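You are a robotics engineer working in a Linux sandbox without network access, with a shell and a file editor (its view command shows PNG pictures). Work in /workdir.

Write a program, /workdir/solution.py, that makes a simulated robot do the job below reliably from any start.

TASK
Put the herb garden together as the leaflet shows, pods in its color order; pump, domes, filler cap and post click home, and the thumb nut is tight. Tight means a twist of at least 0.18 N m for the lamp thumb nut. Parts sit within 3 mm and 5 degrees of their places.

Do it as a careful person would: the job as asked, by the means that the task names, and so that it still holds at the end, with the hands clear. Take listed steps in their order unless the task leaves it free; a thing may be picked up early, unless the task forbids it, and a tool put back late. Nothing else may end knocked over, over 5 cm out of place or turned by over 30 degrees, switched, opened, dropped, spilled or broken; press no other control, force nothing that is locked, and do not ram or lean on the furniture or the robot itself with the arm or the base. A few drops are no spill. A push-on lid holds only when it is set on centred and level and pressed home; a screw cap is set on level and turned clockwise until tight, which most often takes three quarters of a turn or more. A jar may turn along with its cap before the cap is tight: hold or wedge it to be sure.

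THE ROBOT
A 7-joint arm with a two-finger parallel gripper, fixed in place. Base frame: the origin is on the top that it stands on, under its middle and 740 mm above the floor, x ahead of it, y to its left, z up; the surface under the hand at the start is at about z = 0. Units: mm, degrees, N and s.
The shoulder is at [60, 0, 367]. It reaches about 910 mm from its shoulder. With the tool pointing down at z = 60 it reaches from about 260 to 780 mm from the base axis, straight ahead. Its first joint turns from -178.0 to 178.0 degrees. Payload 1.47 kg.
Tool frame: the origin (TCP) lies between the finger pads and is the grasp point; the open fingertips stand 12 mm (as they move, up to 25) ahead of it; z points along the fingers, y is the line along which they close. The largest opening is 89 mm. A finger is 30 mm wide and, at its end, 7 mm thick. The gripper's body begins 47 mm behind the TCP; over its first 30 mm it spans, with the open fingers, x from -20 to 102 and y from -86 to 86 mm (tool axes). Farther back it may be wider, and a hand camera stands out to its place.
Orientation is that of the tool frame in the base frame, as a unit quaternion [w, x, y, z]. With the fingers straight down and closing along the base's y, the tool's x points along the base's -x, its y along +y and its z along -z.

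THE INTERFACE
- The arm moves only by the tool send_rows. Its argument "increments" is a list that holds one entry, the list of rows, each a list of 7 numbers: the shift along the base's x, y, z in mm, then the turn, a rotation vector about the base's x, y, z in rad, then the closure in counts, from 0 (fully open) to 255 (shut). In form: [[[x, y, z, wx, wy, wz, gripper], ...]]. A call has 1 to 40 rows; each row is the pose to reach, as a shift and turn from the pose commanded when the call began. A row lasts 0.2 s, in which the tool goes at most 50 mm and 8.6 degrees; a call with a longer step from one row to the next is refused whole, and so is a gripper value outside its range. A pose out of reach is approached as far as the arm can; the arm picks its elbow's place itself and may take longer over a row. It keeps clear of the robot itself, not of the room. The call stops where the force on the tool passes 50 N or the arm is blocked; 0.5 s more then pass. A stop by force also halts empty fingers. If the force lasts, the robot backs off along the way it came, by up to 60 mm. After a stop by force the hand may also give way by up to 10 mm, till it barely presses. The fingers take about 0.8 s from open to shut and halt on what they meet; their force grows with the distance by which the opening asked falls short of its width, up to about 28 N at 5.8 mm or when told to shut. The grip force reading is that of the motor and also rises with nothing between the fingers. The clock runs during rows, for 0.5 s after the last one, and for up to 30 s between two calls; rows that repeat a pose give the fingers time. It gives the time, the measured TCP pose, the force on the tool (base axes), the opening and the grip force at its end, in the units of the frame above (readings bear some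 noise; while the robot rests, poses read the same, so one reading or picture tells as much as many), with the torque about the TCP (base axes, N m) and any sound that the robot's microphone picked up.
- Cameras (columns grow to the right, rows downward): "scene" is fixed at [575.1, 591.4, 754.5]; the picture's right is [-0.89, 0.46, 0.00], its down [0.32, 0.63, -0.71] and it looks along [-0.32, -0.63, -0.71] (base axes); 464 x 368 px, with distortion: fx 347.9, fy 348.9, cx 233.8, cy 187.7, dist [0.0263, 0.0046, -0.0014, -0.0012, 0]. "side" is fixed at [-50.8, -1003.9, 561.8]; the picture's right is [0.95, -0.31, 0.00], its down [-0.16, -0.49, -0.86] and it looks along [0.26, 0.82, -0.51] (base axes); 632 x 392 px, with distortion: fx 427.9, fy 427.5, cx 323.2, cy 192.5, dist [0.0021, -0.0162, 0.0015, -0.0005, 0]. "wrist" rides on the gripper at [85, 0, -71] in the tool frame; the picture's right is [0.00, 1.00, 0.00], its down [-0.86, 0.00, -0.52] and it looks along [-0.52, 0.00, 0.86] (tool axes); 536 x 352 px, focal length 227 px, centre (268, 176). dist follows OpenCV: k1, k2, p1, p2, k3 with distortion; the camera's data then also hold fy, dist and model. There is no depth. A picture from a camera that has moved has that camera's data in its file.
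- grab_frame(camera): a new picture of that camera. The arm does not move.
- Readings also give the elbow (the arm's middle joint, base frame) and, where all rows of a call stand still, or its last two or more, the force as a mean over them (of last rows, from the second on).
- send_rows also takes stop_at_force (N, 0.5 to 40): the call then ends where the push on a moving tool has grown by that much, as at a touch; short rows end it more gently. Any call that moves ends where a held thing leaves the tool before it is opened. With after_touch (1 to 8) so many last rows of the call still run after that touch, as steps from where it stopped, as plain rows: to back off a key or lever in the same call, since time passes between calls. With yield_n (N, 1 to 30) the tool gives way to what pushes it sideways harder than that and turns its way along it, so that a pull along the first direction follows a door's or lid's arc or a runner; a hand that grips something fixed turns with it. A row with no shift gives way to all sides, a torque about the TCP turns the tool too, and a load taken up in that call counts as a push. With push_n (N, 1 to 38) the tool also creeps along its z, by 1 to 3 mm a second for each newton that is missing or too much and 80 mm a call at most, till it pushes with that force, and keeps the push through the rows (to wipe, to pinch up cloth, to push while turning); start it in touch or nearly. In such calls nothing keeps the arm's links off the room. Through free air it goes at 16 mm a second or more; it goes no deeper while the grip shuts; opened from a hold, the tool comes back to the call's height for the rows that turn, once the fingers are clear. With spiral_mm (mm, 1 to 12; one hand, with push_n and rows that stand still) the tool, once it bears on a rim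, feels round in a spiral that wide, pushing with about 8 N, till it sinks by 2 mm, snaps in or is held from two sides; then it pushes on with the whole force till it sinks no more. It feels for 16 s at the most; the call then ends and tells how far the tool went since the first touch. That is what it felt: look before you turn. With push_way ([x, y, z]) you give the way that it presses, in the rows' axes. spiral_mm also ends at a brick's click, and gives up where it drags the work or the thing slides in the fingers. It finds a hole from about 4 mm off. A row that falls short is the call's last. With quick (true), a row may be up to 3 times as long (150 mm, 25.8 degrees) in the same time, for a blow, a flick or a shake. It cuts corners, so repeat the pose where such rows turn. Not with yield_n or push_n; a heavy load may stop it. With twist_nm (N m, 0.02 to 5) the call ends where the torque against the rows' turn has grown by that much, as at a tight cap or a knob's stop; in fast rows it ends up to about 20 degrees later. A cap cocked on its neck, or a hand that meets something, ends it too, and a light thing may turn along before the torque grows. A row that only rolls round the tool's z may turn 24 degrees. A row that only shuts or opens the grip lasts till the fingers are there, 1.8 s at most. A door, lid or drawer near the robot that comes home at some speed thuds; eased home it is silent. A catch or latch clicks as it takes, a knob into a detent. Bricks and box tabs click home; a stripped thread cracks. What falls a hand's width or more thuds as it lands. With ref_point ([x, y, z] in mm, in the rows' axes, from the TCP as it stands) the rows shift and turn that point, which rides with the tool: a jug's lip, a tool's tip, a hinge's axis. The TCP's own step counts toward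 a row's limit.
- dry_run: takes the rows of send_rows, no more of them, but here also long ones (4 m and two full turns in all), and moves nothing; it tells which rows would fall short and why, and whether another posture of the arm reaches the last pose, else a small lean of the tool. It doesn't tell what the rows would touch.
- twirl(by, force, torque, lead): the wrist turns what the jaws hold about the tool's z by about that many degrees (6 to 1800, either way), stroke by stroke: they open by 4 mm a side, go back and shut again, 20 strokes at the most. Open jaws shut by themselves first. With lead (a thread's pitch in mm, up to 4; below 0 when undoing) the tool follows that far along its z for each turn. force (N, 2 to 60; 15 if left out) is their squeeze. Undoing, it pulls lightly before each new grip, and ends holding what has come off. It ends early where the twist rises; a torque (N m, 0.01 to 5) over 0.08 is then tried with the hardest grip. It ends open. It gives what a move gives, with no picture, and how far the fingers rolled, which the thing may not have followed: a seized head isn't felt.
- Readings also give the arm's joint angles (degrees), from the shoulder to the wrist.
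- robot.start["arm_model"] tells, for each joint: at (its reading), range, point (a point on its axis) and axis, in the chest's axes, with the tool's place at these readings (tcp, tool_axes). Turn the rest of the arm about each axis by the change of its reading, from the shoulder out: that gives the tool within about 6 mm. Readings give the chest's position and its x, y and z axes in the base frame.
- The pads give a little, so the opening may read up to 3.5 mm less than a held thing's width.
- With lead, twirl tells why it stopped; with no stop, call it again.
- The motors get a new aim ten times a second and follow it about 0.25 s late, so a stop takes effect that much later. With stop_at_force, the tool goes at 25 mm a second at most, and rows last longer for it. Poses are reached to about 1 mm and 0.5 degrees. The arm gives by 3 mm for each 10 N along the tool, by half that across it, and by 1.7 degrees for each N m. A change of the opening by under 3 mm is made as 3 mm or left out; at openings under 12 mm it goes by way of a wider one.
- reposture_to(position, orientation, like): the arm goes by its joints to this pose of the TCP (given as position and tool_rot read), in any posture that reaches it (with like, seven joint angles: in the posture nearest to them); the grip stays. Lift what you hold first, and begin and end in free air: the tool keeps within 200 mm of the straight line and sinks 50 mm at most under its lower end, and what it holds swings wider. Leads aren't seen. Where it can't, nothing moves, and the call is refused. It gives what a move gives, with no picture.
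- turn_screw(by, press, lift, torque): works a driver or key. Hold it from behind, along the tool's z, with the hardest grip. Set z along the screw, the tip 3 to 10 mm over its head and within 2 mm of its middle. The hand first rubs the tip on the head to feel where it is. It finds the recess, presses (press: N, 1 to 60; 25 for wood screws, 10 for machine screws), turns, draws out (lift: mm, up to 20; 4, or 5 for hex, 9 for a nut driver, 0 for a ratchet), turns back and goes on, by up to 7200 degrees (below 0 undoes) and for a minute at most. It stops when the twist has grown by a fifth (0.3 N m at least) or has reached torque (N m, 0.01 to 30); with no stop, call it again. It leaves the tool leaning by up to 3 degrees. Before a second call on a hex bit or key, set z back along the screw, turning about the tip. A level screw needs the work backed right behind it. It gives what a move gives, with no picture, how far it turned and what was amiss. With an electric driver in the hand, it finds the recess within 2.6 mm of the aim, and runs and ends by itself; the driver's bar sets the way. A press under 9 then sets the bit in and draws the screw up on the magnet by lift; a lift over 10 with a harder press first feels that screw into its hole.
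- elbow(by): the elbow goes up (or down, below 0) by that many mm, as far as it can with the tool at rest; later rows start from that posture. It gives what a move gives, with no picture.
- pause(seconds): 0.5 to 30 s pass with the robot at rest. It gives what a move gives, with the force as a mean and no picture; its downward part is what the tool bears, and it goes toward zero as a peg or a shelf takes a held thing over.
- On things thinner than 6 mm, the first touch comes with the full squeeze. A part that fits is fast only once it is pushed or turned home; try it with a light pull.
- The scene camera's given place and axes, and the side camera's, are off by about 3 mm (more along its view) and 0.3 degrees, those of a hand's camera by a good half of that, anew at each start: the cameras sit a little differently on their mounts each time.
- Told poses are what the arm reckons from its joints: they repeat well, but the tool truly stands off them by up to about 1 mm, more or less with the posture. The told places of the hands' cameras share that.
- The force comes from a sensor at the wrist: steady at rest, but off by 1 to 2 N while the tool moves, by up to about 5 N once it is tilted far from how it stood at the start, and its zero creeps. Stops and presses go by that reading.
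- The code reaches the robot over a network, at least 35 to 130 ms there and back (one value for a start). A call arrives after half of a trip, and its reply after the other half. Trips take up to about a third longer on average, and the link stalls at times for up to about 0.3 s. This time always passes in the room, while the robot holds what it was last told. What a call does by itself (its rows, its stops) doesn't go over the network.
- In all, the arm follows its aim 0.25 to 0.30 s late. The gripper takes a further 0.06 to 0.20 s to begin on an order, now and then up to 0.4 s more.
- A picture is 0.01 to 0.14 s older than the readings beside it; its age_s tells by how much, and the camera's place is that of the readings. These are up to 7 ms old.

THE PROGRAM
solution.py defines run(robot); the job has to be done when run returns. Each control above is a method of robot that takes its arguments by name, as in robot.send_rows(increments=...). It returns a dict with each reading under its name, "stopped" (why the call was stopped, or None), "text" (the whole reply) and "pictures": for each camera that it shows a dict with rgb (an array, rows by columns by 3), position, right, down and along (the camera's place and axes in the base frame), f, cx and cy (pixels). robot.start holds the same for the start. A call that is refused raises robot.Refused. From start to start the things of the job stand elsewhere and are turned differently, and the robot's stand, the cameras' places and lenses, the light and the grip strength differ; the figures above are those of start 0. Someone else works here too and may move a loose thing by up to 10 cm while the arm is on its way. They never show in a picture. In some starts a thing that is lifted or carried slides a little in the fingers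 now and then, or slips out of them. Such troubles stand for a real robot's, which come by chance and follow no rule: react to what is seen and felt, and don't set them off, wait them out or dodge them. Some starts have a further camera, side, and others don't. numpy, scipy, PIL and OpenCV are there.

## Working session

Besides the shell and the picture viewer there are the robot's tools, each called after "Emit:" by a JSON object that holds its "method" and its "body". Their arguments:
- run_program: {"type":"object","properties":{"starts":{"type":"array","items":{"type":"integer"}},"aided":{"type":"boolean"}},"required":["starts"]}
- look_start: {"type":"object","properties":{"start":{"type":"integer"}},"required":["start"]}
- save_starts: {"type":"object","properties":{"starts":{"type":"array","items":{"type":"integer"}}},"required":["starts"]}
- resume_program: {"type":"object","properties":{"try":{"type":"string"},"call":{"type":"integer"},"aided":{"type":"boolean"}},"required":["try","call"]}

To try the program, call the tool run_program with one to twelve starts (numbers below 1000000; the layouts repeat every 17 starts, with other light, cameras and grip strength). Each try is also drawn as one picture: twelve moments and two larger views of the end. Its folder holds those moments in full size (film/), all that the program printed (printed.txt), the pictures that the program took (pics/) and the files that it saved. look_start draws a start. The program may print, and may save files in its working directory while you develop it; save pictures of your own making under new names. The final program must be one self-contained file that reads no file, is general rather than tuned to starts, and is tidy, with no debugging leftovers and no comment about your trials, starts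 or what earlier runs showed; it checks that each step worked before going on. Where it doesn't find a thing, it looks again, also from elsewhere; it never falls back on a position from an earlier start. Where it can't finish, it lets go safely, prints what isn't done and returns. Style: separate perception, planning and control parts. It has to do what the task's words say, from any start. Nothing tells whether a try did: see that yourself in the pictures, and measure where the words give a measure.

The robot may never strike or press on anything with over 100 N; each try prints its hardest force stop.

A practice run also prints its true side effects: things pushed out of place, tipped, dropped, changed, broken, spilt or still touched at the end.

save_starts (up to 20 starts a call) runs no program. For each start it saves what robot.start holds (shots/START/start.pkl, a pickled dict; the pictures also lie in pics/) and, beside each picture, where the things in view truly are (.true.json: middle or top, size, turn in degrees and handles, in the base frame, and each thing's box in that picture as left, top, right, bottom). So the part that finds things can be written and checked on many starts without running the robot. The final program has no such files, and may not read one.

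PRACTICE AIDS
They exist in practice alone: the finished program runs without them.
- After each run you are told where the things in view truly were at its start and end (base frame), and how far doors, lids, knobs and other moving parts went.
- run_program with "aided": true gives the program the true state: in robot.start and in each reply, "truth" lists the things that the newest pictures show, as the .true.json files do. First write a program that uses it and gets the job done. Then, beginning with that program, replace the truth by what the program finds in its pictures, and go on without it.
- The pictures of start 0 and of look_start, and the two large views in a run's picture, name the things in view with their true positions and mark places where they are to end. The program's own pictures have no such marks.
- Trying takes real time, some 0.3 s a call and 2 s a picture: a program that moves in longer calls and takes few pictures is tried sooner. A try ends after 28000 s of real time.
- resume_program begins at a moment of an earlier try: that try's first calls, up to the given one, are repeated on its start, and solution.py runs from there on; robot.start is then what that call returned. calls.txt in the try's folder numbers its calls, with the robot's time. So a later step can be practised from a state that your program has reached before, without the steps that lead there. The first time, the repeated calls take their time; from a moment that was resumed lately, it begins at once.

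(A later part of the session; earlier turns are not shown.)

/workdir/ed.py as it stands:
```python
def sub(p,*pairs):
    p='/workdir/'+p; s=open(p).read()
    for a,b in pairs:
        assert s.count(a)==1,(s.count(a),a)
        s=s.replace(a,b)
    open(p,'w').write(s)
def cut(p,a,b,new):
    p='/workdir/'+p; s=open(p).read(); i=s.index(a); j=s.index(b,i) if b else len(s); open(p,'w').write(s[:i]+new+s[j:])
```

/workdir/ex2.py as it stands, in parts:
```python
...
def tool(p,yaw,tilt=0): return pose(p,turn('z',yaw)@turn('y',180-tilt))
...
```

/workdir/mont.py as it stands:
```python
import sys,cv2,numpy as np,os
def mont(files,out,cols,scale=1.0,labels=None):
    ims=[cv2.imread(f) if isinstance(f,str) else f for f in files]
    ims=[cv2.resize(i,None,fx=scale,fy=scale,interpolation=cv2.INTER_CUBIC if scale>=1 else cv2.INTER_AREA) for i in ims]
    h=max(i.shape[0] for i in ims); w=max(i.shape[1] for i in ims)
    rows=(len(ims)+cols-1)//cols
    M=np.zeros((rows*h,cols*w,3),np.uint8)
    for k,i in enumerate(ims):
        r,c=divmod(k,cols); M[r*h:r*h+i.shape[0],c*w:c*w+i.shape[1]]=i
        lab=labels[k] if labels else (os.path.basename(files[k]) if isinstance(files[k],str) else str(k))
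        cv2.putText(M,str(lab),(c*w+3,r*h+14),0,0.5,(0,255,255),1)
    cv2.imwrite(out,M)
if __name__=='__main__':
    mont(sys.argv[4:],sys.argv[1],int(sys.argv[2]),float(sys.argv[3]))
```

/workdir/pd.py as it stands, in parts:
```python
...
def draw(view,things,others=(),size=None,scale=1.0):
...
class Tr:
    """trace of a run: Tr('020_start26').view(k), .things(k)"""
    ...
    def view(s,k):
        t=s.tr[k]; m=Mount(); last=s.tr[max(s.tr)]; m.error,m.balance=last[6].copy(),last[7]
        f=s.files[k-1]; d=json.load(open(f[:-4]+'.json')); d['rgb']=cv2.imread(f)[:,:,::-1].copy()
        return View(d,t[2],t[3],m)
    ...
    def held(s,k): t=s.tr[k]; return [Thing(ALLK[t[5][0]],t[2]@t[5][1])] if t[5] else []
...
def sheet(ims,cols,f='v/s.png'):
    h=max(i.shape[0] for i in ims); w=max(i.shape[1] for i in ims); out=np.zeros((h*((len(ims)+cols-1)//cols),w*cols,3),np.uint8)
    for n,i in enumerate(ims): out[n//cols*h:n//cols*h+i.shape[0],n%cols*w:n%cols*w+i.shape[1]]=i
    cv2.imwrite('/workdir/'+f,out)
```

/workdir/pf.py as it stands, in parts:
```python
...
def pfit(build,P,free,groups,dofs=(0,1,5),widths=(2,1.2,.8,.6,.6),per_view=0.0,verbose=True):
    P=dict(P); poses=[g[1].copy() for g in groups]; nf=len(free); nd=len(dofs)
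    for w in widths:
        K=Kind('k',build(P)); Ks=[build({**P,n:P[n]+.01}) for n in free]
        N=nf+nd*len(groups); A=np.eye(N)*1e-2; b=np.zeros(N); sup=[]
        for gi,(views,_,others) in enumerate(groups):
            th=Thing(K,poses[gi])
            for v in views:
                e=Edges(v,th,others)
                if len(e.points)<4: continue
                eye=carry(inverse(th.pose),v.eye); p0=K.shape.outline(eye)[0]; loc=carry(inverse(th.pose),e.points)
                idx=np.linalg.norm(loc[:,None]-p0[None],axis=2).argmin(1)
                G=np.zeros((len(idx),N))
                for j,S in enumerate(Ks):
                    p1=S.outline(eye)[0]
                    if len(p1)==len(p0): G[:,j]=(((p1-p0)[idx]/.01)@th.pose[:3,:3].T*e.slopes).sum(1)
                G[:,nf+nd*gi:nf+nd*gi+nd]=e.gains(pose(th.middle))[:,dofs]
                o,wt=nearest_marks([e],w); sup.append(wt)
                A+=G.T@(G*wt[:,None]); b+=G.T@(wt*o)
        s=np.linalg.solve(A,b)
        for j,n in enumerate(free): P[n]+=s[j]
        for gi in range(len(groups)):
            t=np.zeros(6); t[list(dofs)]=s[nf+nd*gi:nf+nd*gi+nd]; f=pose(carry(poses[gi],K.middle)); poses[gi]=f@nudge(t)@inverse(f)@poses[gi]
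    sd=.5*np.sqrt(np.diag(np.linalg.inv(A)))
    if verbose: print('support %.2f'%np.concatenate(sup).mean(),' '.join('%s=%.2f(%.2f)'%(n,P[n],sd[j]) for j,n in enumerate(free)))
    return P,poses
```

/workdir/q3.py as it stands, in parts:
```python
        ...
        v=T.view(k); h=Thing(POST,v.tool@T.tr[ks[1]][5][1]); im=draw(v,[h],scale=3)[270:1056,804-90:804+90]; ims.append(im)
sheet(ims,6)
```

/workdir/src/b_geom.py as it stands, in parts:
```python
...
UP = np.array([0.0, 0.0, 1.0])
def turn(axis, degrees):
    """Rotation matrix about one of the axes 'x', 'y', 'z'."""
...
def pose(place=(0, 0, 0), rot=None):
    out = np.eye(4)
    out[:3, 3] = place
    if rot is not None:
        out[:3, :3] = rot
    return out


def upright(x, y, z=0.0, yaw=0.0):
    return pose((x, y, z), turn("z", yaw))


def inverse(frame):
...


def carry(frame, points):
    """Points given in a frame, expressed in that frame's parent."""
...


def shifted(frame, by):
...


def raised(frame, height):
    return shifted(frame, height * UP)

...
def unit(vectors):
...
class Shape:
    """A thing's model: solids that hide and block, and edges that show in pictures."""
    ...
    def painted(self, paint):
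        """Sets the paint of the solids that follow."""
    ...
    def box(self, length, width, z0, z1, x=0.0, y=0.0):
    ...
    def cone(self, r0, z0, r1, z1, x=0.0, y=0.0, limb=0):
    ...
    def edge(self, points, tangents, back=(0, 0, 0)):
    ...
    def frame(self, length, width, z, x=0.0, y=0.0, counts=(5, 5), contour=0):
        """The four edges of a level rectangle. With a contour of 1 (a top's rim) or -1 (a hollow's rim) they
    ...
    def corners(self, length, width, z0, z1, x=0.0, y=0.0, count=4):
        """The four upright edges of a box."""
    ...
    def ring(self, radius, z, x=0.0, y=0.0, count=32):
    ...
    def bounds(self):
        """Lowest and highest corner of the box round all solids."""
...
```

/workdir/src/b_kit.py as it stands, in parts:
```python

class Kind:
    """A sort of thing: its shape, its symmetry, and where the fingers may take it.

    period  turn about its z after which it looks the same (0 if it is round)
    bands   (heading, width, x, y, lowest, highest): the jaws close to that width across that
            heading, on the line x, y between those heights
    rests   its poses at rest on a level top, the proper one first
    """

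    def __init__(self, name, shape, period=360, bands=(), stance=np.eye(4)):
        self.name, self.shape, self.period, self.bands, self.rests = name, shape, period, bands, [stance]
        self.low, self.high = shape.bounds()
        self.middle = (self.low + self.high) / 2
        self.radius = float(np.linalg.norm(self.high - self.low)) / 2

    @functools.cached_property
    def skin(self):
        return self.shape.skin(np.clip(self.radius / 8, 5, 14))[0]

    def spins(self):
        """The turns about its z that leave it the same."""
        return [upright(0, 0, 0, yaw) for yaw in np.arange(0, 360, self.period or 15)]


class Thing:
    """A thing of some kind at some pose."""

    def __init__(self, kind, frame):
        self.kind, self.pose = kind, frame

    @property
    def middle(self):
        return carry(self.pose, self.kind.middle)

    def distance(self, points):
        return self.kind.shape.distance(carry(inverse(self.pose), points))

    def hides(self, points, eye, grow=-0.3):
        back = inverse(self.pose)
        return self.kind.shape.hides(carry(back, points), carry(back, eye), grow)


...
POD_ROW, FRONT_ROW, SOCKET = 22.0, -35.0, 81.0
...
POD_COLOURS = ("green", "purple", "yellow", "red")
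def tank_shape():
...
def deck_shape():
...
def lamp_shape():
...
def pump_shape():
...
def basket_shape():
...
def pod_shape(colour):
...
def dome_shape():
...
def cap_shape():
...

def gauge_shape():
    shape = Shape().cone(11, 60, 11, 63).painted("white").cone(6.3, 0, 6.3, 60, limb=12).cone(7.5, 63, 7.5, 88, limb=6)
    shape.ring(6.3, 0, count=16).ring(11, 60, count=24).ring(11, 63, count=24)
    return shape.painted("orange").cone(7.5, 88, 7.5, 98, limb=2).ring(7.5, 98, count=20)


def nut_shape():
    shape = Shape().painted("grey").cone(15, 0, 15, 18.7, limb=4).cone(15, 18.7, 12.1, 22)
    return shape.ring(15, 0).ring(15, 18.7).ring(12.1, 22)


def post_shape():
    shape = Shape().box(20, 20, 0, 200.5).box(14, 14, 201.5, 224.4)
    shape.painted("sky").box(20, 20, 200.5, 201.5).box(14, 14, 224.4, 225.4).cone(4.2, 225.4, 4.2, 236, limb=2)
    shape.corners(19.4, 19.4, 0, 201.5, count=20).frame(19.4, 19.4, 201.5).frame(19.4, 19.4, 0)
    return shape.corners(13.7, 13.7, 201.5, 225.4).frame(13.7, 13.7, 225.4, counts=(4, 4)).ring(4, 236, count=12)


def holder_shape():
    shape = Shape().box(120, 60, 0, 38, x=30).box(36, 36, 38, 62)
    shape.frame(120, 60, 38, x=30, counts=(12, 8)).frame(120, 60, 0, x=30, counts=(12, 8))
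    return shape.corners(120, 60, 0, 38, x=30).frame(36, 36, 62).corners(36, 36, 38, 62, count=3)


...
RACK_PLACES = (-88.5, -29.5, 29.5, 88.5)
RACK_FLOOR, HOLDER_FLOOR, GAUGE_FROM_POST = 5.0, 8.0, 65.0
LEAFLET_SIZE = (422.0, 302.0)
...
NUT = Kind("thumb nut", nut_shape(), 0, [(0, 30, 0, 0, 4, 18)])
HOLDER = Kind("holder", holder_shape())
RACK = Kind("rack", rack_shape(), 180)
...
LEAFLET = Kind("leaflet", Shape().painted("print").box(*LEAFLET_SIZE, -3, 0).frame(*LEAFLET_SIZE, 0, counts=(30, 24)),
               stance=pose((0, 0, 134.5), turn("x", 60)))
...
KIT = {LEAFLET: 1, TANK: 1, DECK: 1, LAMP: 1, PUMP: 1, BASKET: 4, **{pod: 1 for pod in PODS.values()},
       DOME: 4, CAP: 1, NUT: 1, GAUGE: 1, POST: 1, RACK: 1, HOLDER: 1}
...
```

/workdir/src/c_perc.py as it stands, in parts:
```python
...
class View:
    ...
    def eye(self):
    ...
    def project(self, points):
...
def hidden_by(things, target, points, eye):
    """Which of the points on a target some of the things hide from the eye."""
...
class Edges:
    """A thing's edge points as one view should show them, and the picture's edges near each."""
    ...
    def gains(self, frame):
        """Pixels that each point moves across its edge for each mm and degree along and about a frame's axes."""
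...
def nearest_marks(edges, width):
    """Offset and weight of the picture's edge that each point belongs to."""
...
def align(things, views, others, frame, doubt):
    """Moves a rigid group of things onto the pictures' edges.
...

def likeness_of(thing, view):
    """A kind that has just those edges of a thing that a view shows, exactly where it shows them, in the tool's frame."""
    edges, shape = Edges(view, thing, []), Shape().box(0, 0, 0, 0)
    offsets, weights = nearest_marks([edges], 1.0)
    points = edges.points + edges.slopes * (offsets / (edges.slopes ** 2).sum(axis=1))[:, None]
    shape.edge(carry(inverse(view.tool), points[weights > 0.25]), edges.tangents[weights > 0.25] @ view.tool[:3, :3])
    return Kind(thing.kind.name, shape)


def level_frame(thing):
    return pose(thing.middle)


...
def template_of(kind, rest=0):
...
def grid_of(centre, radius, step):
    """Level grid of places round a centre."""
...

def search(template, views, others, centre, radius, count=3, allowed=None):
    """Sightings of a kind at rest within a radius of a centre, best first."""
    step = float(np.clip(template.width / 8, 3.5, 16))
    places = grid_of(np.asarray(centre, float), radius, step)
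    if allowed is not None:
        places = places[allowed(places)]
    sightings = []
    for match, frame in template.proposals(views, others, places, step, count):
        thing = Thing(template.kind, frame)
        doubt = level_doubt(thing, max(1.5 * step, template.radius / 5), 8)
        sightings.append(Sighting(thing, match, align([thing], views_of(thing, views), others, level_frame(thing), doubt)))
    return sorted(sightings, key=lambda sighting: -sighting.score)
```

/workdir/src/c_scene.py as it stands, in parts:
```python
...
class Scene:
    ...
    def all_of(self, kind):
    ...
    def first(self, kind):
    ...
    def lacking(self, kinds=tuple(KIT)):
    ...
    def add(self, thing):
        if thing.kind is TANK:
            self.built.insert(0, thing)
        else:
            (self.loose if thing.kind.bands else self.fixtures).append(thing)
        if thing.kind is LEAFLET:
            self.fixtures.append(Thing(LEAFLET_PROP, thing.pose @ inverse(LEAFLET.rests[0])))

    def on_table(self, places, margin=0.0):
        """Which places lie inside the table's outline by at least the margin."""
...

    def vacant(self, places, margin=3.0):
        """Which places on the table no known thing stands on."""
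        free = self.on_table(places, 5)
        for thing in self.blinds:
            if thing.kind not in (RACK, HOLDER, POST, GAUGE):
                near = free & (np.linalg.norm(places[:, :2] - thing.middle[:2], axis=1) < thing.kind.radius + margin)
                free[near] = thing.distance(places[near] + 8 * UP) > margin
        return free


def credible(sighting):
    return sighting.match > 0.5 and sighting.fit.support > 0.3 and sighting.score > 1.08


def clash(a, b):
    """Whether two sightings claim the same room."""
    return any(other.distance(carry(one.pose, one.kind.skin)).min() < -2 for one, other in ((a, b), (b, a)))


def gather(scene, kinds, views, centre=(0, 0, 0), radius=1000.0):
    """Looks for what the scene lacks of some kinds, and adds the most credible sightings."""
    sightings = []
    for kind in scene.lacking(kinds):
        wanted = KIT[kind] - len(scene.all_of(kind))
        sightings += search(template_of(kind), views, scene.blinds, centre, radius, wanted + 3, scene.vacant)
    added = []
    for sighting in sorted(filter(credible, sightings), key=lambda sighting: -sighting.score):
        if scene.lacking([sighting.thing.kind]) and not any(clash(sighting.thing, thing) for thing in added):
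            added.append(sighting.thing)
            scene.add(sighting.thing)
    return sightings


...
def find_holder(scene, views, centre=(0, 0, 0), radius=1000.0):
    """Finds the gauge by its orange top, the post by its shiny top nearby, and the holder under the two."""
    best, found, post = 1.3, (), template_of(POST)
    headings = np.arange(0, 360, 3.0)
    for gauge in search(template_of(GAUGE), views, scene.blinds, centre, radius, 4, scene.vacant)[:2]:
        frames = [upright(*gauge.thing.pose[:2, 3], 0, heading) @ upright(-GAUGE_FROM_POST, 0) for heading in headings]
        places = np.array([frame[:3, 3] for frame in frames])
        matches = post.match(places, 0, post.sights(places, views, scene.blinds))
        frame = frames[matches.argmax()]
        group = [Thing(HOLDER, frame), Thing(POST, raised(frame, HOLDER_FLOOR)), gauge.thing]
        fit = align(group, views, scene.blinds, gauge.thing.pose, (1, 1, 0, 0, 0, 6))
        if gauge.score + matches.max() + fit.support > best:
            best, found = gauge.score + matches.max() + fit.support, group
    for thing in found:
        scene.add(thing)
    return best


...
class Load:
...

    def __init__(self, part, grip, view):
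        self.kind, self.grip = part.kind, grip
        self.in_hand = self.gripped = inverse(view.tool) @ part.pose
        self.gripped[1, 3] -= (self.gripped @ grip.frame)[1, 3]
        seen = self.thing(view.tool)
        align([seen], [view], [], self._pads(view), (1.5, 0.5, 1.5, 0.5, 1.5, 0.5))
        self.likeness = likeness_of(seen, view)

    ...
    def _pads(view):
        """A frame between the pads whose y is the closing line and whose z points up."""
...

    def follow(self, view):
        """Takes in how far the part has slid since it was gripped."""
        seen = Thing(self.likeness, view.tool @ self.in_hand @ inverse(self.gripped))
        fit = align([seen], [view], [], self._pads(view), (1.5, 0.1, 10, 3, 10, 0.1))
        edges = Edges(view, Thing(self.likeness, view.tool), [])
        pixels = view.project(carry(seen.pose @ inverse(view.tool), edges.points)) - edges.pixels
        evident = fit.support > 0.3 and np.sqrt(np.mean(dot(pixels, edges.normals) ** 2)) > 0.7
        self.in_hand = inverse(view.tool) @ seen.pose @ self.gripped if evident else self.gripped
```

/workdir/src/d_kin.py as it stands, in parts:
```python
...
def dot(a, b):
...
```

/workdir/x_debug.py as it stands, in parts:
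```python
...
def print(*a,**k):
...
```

View /workdir/v/s.png

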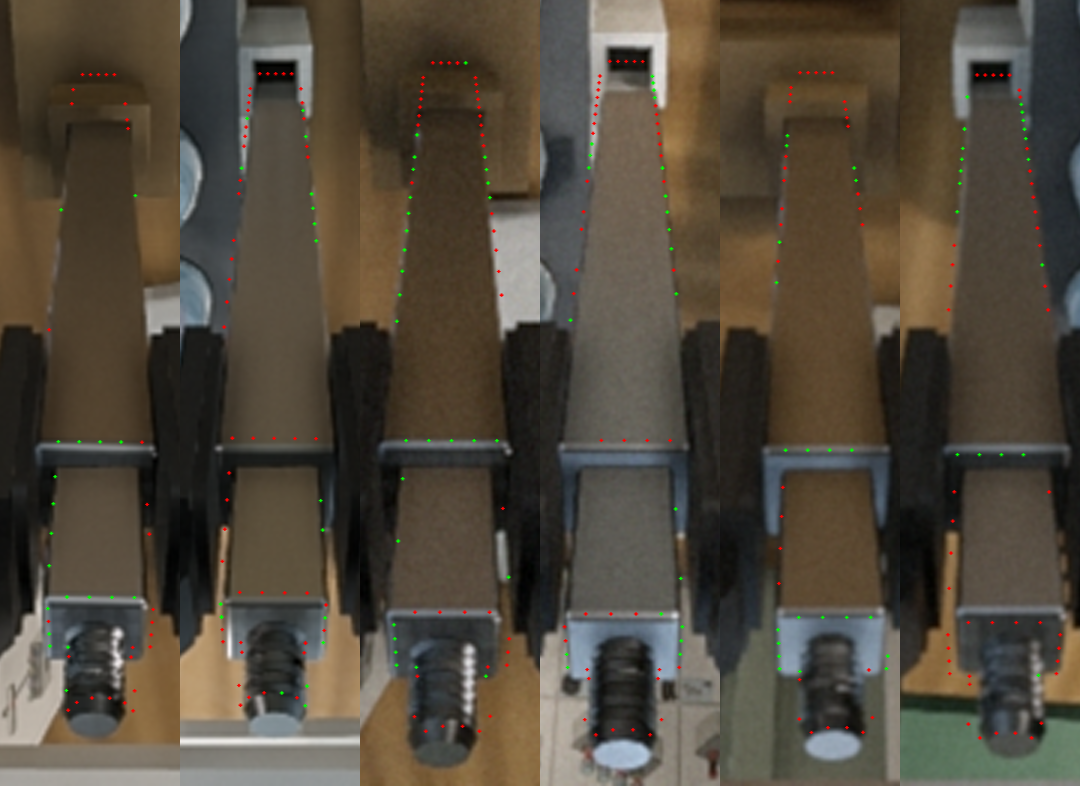

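```bash
cd /workdir && cat > q4.py <<'E'
exec(open('/workdir/pd.py').read()); exec(open('pf.py').read())
def post(p):
    s=Shape().box(19,19,p['f']+.5,p['sh']-.5).box(13,13,p['sh'],p['te']-.5).cone(p['r'],p['te'],p['r'],p['st']-1.5,limb=2)
    s.corners(p['w'],p['w'],p['f'],p['sh'],count=12).frame(p['w'],p['w'],p['sh']).frame(p['w'],p['w'],p['f'],counts=(8,8))
    return s.corners(p['t'],p['t'],p['sh'],p['te']).frame(p['t'],p['t'],p['te'],counts=(4,4)).ring(p['rt'],p['st'],count=16)
def gauge(p):
    s=Shape().cone(p['rc'],p['c0'],p['rc'],p['c1']).cone(p['rs'],0,p['rs'],p['c0'],limb=12).cone(p['ru'],p['c1'],p['ru'],p['o'],limb=5).cone(p['rt'],p['o'],p['rt'],p['H'],limb=2)
    return s.ring(p['rs'],p['f'],count=16).ring(p['rc'],p['c0'],count=24).ring(p['rc'],p['c1'],count=24).ring(p['rt'],p['H'],count=20).ring(p['rt'],p['o'],count=20)
ims=[]
for name,build,P,free in (('post',post,dict(f=37,sh=201.5,te=225.4,st=239,w=19.6,t=13.7,r=4,rt=3),'f sh te st w t r rt'),('gauge',gauge,dict(rc=11,c0=60,c1=63,rs=6.3,ru=7,rt=7.5,o=88,H=98,f=0),'rc c0 c1 rs ru rt o H f')):
    groups=[]
    for r in (36,37,40,43):
        T=Tr(f'022_start{r}')
        for k,t in T.tr.items():
            if t[5] and t[5][0]==name and not T.tr[k-1][5]: groups.append(([T.view(k)],T.held(k)[0].pose,[]))
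    P1,poses=pfit(build,P,free.split(),groups,dofs=(0,1),widths=(2.5,2,1.2,.8,.6,.6))
    print(np.array([(inverse(g[0][0].tool)@b)[:3,3]-(inverse(g[0][0].tool)@g[1])[:3,3] for g,b in zip(groups,poses)]).T[:2].round(1).tolist())
    K=Kind('k',build(P1)); ims+=[draw(groups[i][0][0],[Thing(K,poses[i])],scale=2.5)[230:880,670-65:670+65] for i in range(4)]
sheet(ims,8)
E
python3 q4.py
```

```text
support 0.57 f=12.80(3.70) sh=195.45(1.12) te=220.82(0.75) st=239.00(5.00) w=20.83(0.31) t=14.60(0.21) r=3.96(0.10) rt=3.00(5.00)
[[-6.7, -6.4, -8.1, -8.8], [0.2, 1.0, 0.6, 0.3]]
support 0.57 rc=10.74(0.15) c0=62.64(0.82) c1=62.63(0.82) rs=7.00(0.08) ru=7.11(0.19) rt=5.92(0.09) o=90.44(0.51) H=99.14(0.41) f=5.36(1.28)
[[-0.8, 2.0, 1.7, 2.3], [0.1, 0.0, 0.3, -0.7]]
```

View /workdir/v/s.png

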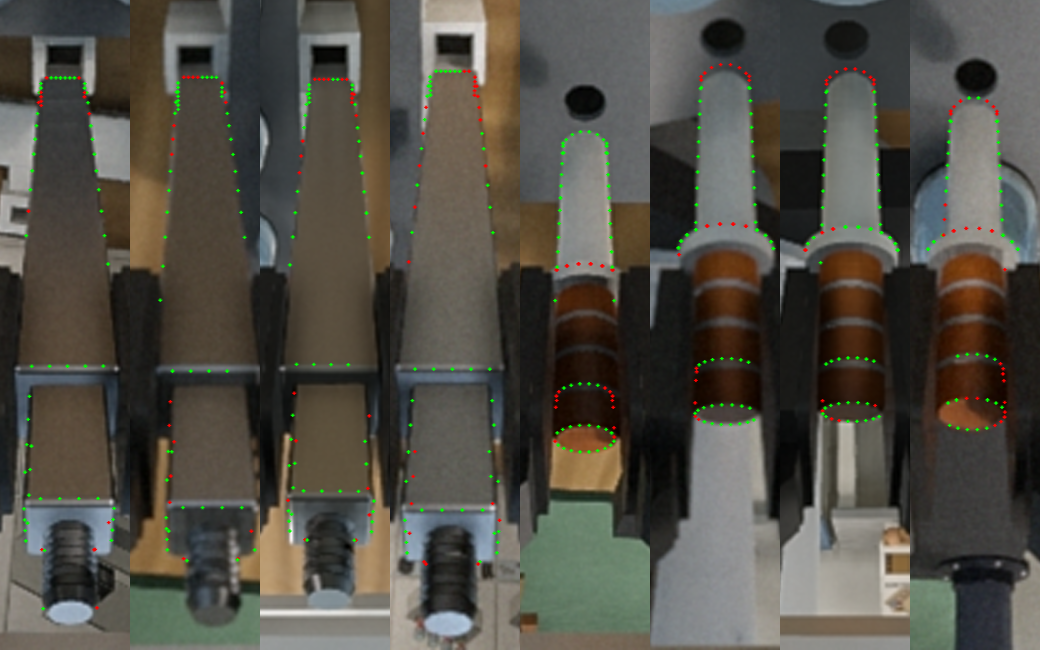

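```bash
cd /workdir && python3 - <<'E'
s=open('q4.py').read()
s=s.replace("dofs=(0,1),","dofs=(),").replace("rs=6.3,ru=7,rt=7.5,o=88,H=98,f=0)","rs=7,ru=6,rt=6,o=89,H=98,f=0,o2=80,o3=72)").replace("'rc c0 c1 rs ru rt o H f'","'rc c0 c1 rs ru o o2 o3 H f'").replace("p['rt'],p['o'],p['rt'],p['H']","p['ru'],p['o'],p['ru'],p['H']").replace(".ring(p['rt'],p['H'],count=20).ring(p['rt'],p['o'],count=20)",".ring(p['ru'],p['H'],count=20).ring(p['ru'],p['o'],count=12).ring(p['ru'],p['o2'],count=12).ring(p['ru'],p['o3'],count=12)").replace("st=239","st=238")
s='\n'.join(l for l in s.split('\n') if 'print(np.array' not in l).replace("[230:880,670-65:670+65] for i in range(4)]","[230:880,670-65:670+65] for i in range(1,4)]").replace("sheet(ims,8)","sheet(ims,6)")
open('q4.py','w').write(s)
s=open('pf.py').read().replace("e.gains(pose(th.middle))[:,dofs]","e.gains(pose(th.middle))[:,list(dofs)]"); open('pf.py','w').write(s)
E
python3 q4.py
```

```text
support 0.45 f=32.23(0.49) sh=201.03(0.12) te=225.68(0.06) st=238.00(5.00) w=19.37(0.11) t=13.31(0.07) r=3.54(0.06) rt=3.00(5.00)
support 0.41 rc=11.11(0.11) c0=61.47(0.16) c1=61.46(0.16) rs=7.09(0.05) ru=6.35(0.08) o=90.01(0.11) o2=81.08(0.12) o3=71.97(0.13) H=98.53(0.06) f=-0.09(0.37)
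```

View /workdir/v/s.png

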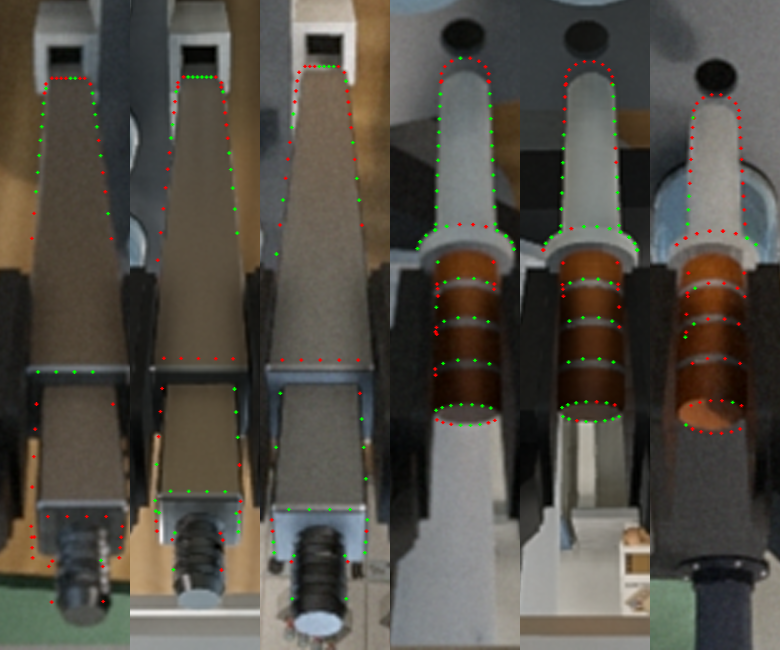

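```bash
cd /workdir && python3 - <<'E'
from ed import sub,cut
cut('src/b_kit.py','def gauge_shape','def holder_shape','''def gauge_shape():
    shape = Shape().cone(4, 0, 7, 8).cone(11.1, 60.5, 11.1, 63).painted("white").cone(7, 8, 7, 60.5, limb=10)
    shape.ring(7, 8, count=20).ring(11.1, 61, count=24).ring(11.1, 63, count=16).ring(6.3, 98.5, count=20)
    for z in (72, 81, 90):
        shape.ring(6.3, z, count=10)
    return shape.painted("orange").cone(6.3, 63, 6.3, 98.5, limb=6)


def nut_shape():
    shape = Shape().painted("grey").cone(15, 0, 15, 18.7, limb=4).cone(15, 18.7, 12.1, 22)
    return shape.ring(15, 0).ring(15, 18.7).ring(12.1, 22).ring(4.6, 0, count=16)


def post_shape():
    shape = Shape().box(20, 20, 0, 166.5).box(14, 14, 167.5, 190.4)
    shape.painted("sky").box(20, 20, 166.5, 167.5).box(14, 14, 190.4, 191.4).cone(3.8, 191.4, 3.8, 203.5, limb=2)
    shape.corners(19.5, 19.5, 0, 167.5, count=12).frame(19.5, 19.5, 167.5).frame(19.5, 19.5, 0, counts=(10, 10))
    return shape.corners(13.5, 13.5, 167.5, 191.6).frame(13.5, 13.5, 191.6, counts=(4, 4)).ring(3, 204, count=12)


''')
cut('src/b_kit.py','RACK_FLOOR, HOLDER_FLOOR','HOLDER = Kind','''RACK_FLOOR, GAUGE_FROM_POST = 5.0, 65.0
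LEAFLET_SIZE = (422.0, 302.0)

TANK = Kind("tank", tank_shape())
DECK = Kind("deck", deck_shape(), bands=[(heading, 12, 0, FRONT_ROW, 16, 35) for heading in (0, 180)])
LAMP = Kind("lamp", lamp_shape(), bands=[(heading, 32, 0, 0, 4, 24) for heading in (90, 270)])
PUMP = Kind("pump", pump_shape(), 180, [(0, 36, 0, 0, 15, 30), (90, 52, 0, 0, 12, 30)],
            [(0, 36, 0, 0, 4, 24), (90, 52, 0, 0, 4, 24)], [("x", 90), ("y", 90), ("x", 145)])
BASKET = Kind("basket", basket_shape(), 0, [(0, 40, 0, 0, 46.5, 57)], [(0, 34, 0, 0, 12, 30)], [("y", 76), ("y", 180)])
PODS = {colour: Kind(colour + " pod", pod_shape(colour), 0, [(0, 30, 0, 0, 54.5, 64)], [(0, 27, 0, 0, 20, 40)],
                     [("y", 85.4), ("y", 180)]) for colour in POD_COLOURS}
DOME = Kind("dome", dome_shape(), 0, [(0, 47, 0, 0, 6, 24)], [], [("y", 90), ("y", 180)])
CAP = Kind("filler cap", cap_shape(), 0, [(0, 32, 0, 0, 10.5, 22)], [], [("y", 90), ("y", 180)])
NUT = Kind("thumb nut", nut_shape(), 0, [(0, 30, 0, 0, 4, 18)], [], [("y", 90), ("y", 180)])
GAUGE = Kind("gauge", gauge_shape(), 0, [(0, 15, 0, 0, 74, 98)], [], [("y", 85.5)], upright(0, 0, 8))
POST = Kind("post", post_shape(), 90, [(0, 20, 0, 0, 144, 167)], [(0, 20, 0, 0, 95, 120)], [("y", 90)], upright(0, 0, 42))
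''')
cut('src/b_geom.py','class Kind:','    @functools.cached_property\n    def skin','''class Kind:
    """A sort of thing: its shape, its symmetry, where the fingers may take it, and how it may come to rest.

    period   turn about its z after which it looks the same (0 if it is round)
    bands    (heading, width, x, y, lowest, highest): the jaws close to that width across that
             heading, on the line x, y between those heights
    spares   further bands, for when it has fallen over
    topples  (axis, degrees): the turns after which it lies at rest when it has fallen over
    stance   its pose as it stands at first, over the table's origin
    """

    def __init__(self, name, shape, period=360, bands=(), spares=(), topples=(), stance=np.eye(4)):
        self.name, self.shape, self.period, self.bands, self.spares = name, shape, period, bands, spares
        self.topples, self.stance = topples, stance
        self.low, self.high = shape.bounds()
        self.middle = (self.low + self.high) / 2
        self.radius = float(np.linalg.norm(self.high - self.low)) / 2

    @functools.cached_property
    def rests(self):
        """Its poses at rest: its stance, then those in which it has fallen over."""
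        fallen = [pose(rot=turn(*topple)) for topple in self.topples]
        return [self.stance, *(raised(frame, -carry(frame, self.shape.skin(3)[0])[:, 2].min()) for frame in fallen)]

''')
sub('src/b_geom.py',("""    def distance(self, points):
        return self.kind.shape.distance(carry(inverse(self.pose), points))
""","""    @property
    def stands(self):
        return self.pose[2, 2] > 0.9

    def distance(self, points):
        return self.kind.shape.distance(carry(inverse(self.pose), points))
"""))
# ---------------- perception
cut('src/c_perc.py','def likeness_of','def level_frame','''def likeness_of(thing, view, others):
    """A kind that has a thing's edges exactly where a view shows them, in the tool's frame. Edges that the view
    ought to show and doesn't are left out; those that other things hide are kept as they are modelled."""
    edges, shape = Edges(view, thing, []), Shape().box(0, 0, 0, 0)
    offsets, weights = nearest_marks([edges], 1.0)
    hidden = hidden_by(others, thing, edges.points, view.eye)
    points = edges.points + edges.slopes * (offsets * ~hidden / (edges.slopes ** 2).sum(axis=1))[:, None]
    keep = hidden | (weights > 0.25)
    return Kind(thing.kind.name, shape.edge(carry(inverse(view.tool), points[keep]), edges.tangents[keep] @ view.tool[:3, :3]))


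''')
sub('src/c_perc.py',
('''def search(template, views, others, centre, radius, count=3, allowed=None):
    """Sightings of a kind at rest within a radius of a centre, best first."""
    step = float(np.clip(template.width / 8, 3.5, 16))
    places = grid_of(np.asarray(centre, float), radius, step)
    if allowed is not None:
        places = places[allowed(places)]
''','''def search(template, views, others, centre, radius, count, footing=lambda places: places):
    """Sightings of a kind at rest within a radius of a centre, best first. The footing turns a grid of places
    into those where the thing may be."""
    step = float(np.clip(template.width / 8, 3.5, 16))
    places = footing(grid_of(np.asarray(centre, float), radius, step))
'''))
sub('src/c_scene.py',
("inverse(LEAFLET.rests[0])","inverse(LEAFLET.stance)"),
('''    def vacant(self, places, margin=3.0):
        """Which places on the table no known thing stands on."""
        free = self.on_table(places, 5)
        for thing in self.blinds:
            if thing.kind not in (RACK, HOLDER, POST, GAUGE):
                near = free & (np.linalg.norm(places[:, :2] - thing.middle[:2], axis=1) < thing.kind.radius + margin)
                free[near] = thing.distance(places[near] + 8 * UP) > margin
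        return free
''','''    def vacant(self, places, margin=3.0):
        """Those of some places over the table that no known thing stands on."""
        free = self.on_table(places, 5)
        for thing in self.blinds:
            if thing.kind not in (RACK, HOLDER, POST, GAUGE):
                near = free & (np.linalg.norm(places[:, :2] - thing.middle[:2], axis=1) < thing.kind.radius + margin)
                free[near] = thing.distance(places[near] + 8 * UP) > margin
        return places[free]

    def landings(self, places):
        """Where something that falls on those places comes to lie: on the table, or on a wide flat thing."""
        places = places * (1, 1, 0)
        for thing in self.things:
            if thing.kind in (TANK, DECK, LAMP):
                middle, half, _ = thing.kind.shape.boxes[0]
                over = (np.abs(carry(inverse(thing.pose), places) - middle)[:, :2] < half[:2]).all(axis=1)
                places[over, 2] = np.maximum(places[over, 2], carry(thing.pose, middle)[2] + half[2])
        return self.vacant(places)
'''),
('''def gather(scene, kinds, views, centre=(0, 0, 0), radius=1000.0):
    """Looks for what the scene lacks of some kinds, and adds the most credible sightings."""
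    sightings = []
    for kind in scene.lacking(kinds):
        wanted = KIT[kind] - len(scene.all_of(kind))
        sightings += search(template_of(kind), views, scene.blinds, centre, radius, wanted + 3, scene.vacant)
''','''def gather(scene, kinds, views, centre=(0, 0, 0), radius=1000.0, fallen=False):
    """Looks for what the scene lacks of some kinds, and adds the most credible sightings. What may have fallen
    is looked for in all its rests, and on other things too."""
    sightings = []
    for kind in scene.lacking(kinds):
        wanted = KIT[kind] - len(scene.all_of(kind))
        for rest in range(len(kind.rests) if fallen else 1):
            sightings += search(template_of(kind, rest), views, scene.blinds, centre, radius, wanted + 3,
                                scene.landings if fallen else scene.vacant)
'''),
("Thing(POST, raised(frame, HOLDER_FLOOR))","Thing(POST, frame @ POST.stance)"),
("    def __init__(self, part, grip, view):\n        self.kind, self.grip = part.kind, grip\n","    def __init__(self, part, grip, view, others):\n        self.kind, self.grip, self.attempts = part.kind, grip, 0\n"),
("likeness_of(seen, view)","likeness_of(seen, view, others)"))
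cut('src/c_scene.py','    def follow(self, view):',None,'''    def follow(self, view):
        """Takes in how far the part has slid since it was gripped. A slide along the line of sight hardly shows,
        so only a long one is believed."""
        seen, part = Thing(self.likeness, view.tool), Thing(self.kind, view.tool @ self.gripped)
        edges = Edges(view, seen, [])
        fit = align([seen], [view], [], self._pads(view), (3, 0.4, 8, 1, 4, 0.3))
        slide = seen.pose @ inverse(view.tool)
        pixels = view.project(carry(slide, edges.points)) - edges.pixels
        self.in_hand = self.gripped
        if fit.support > 0.3 and np.sqrt(np.mean(dot(pixels, edges.normals) ** 2)) > 0.6:
            sight = unit(part.middle - view.eye)
            doubtful = np.clip((carry(slide, part.middle) - part.middle) @ sight, -1.2, 1.2)
            self.in_hand = inverse(view.tool) @ shifted(slide @ part.pose, -doubtful * sight)
''')
E
grep -h "sight pic" runs/022_*/log.txt runs/021_start32/log.txt -A1 | grep -B1 -E "feel|swing|look_for" | grep sight | sed -E 's/.*pic [0-9]+ (.*) m(-?[0-9.]+) s([0-9.]+) n([0-9]+).*/\1,\2,\3,\4/' | sed -E 's/^[a-z]+ pod/pod/' | python3 -c "
import sys,collections
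d=collections.defaultdict(list)
for l in sys.stdin:
    n,m,s,c=l.strip().split(','); d[n].append((float(s),float(m),int(c)))
for n,v in d.items(): print(n,len(v),sorted(v)[:4],'minmatch',sorted(x[1] for x in v)[:3],'minn',min(x[2] for x in v))"; for s in 34 36 37 40 41 43; do sed -n '/plan deck/,/plan basket 1/p' runs/022_start$s/log.txt | grep -E "feel False" | tail -2 | cut -c13-90; done; grep -h -B1 "left the tool" runs/02[12]_*/log.txt | cut -c1-60 | grep -v "^--" | head -12
```

```text
pump 10 [(0.59, 0.84, 60), (0.66, 0.57, 57), (0.68, 0.8, 56), (0.68, 0.8, 57)] minmatch [0.57, 0.8, 0.8] minn 48
deck 7 [(0.66, 0.95, 140), (0.69, 0.51, 139), (0.69, 1.1, 132), (0.71, 1.21, 132)] minmatch [0.51, 0.92, 0.95] minn 132
basket 30 [(0.03, -0.0, 137), (0.53, 0.96, 129), (0.54, 0.7, 137), (0.54, 0.97, 130)] minmatch [-0.0, 0.65, 0.7] minn 122
pod 27 [(0.62, 0.76, 90), (0.63, 0.78, 90), (0.71, 0.73, 90), (0.74, 0.89, 87)] minmatch [0.65, 0.66, 0.66] minn 70
dome 29 [(0.01, 0.49, 42), (0.02, -0.0, 45), (0.08, 0.62, 42), (0.3, 0.54, 43)] minmatch [-0.0, 0.49, 0.54] minn 42
gauge 4 [(0.49, 0.67, 75), (0.5, 0.63, 75), (0.51, 0.64, 73), (0.52, 0.69, 74)] minmatch [0.63, 0.64, 0.67] minn 73
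filler cap 4 [(0.69, 0.9, 88), (0.69, 0.97, 89), (0.73, 0.91, 88), (0.75, 0.96, 88)] minmatch [0.9, 0.91, 0.96] minn 88
post 4 [(0.52, 0.13, 66), (0.57, 0.12, 78), (0.62, 0.11, 63), (0.65, 0.51, 70)] minmatch [0.11, 0.12, 0.13] minn 63
lamp 3 [(0.71, 1.16, 44), (0.79, 1.16, 44), (0.88, 1.18, 44)] minmatch [1.16, 1.16, 1.18] minn 44
thumb nut 4 [(0.57, 0.86, 88), (0.58, 0.86, 88), (0.59, 1.0, 75), (0.64, 0.91, 88)] minmatch [0.86, 0.86, 0.91] minn 75
  feel False off [ 0.3 -0.2  6.6] z127.5 F[ 0. -0.  0.] T[21.  5.  4.] w12.0 :
  feel False off [ 0.1 -0.3  2.4] z123.3 F[ 0.  0. -2.] T[-2. 11.  2.] w12.0 :
  feel False off [ 0.1 -1.3 51.6] z95.0 F[0. 0. 0.] T[-1.  0. -1.] w28.1 : the
  feel False off [ 0.2 -0.1  2.5] z122.4 F[ 1.  0. -1.] T[-2.  4.  8.] w12.1 :
  feel False off [ 0.2 -0.4  2.8] z122.4 F[ 1.  0. -2.] T[-8. 11.  0.] w12.1 :
  feel False off [ 0.2 -0.8  7.5] z128.4 F[ 1. -0.  1.] T[31.  7.  8.] w11.9 :
  feel False off [ 0.2 -0.6  3.1] z124.0 F[ 1.  0. -1.] T[-14.  16.  11.] w11.
  feel False off [ 0.9 -0.2  7.2] z126.1 F[ 1. -1. -1.] T[-6.  3. -2.] w11.9 :
  feel False off [ 0.4 -0.1  2.5] z121.4 F[ 3.  2. -1.] T[0. 2. 6.] w11.9 : th
[  80  109]   grasp z39.3 F[ 0.  0. -0.] w51.9 
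[  82  111]    reply None stopped in row 5: the held thing l
[ 494  631]   grasp z28.7 F[-0.  1. -0.] w45.2 
[ 500  640]    reply thud the held thing left the tool; the 
[ 417  567]   grasp z79.2 F[ 0. -0. -1.] T[ 2.  3. -1.] w29.
[ 418  569]    reply None stopped in row 5: the held thing l
[ 890 1362]  press post
[ 895 1374]    reply None the held thing left the tool; the 
[ 895 1374] PRINT post: the arm fell short of its way (the h
[ 780 1100]  press post
[ 785 1113]    reply None the held thing left the tool; the 
[ 785 1113] PRINT post: the arm fell short of its way (the hTraceback (most recent call last):
  File "<stdin>", line 40, in <module>
  File "/workdir/ed.py", line 8, in cut
    p='/workdir/'+p; s=open(p).read(); i=s.index(a); j=s.index(b,i) if b else len(s); open(p,'w').write(s[:i]+new+s[j:])
                                         ~~~~~~~^^^
ValueError: substring not found
```

```bash
cd /workdir; wc -l src/*.py; grep -n "HOLDER_FLOOR\|topples\|^class " src/*.py; cat ed.py; cat build.py
```

```text
    20 src/a_head.py
   234 src/b_geom.py
   207 src/b_kit.py
   441 src/c_perc.py
   247 src/c_scene.py
   101 src/d_kin.py
   358 src/e_plan.py
   113 src/e_step.py
   156 src/f_ctrl.py
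   320 src/g_job.py
  2197 total
src/b_geom.py:82:class Shape:
src/b_kit.py:3:class Kind:
src/b_kit.py:27:class Thing:
src/c_perc.py:52:class Mount:
src/c_perc.py:68:class View:
src/c_perc.py:139:class Edges:
src/c_perc.py:213:class Fit:
src/c_perc.py:306:class Template:
src/c_perc.py:411:class Sighting:
src/c_scene.py:30:class Scene:
src/c_scene.py:134:        group = [Thing(HOLDER, frame), Thing(POST, raised(frame, HOLDER_FLOOR)), gauge.thing]
src/c_scene.py:219:class Load:
src/e_plan.py:18:class Hand:
src/e_plan.py:215:class Grip:
src/e_plan.py:242:class Stop:
src/e_plan.py:296:class Target:
src/e_plan.py:303:class Transfer:
src/e_step.py:12:class Step:
src/f_ctrl.py:10:class Trouble(Exception):
src/f_ctrl.py:14:class Dropped(Trouble):
src/f_ctrl.py:23:class Arm:
src/g_job.py:21:class Job:
def sub(p,*pairs):
    p='/workdir/'+p; s=open(p).read()
    for a,b in pairs:
        assert s.count(a)==1,(s.count(a),a)
        s=s.replace(a,b)
    open(p,'w').write(s)
def cut(p,a,b,new):
    p='/workdir/'+p; s=open(p).read(); i=s.index(a); j=s.index(b,i) if b else len(s); open(p,'w').write(s[:i]+new+s[j:])
import sys,glob
parts=[f for f in sorted(glob.glob('/workdir/src/*.py')) if not (len(sys.argv)>1 and '/g_' in f and 'nojob' in sys.argv)]
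s=''.join(open(f).read() for f in parts)
for a in sys.argv[1:]:
    if a.endswith('.py'): s+='\n\n'+open(a).read()
open('/workdir/solution.py','w').write(s); print(len(s.split('\n')),'lines')
```

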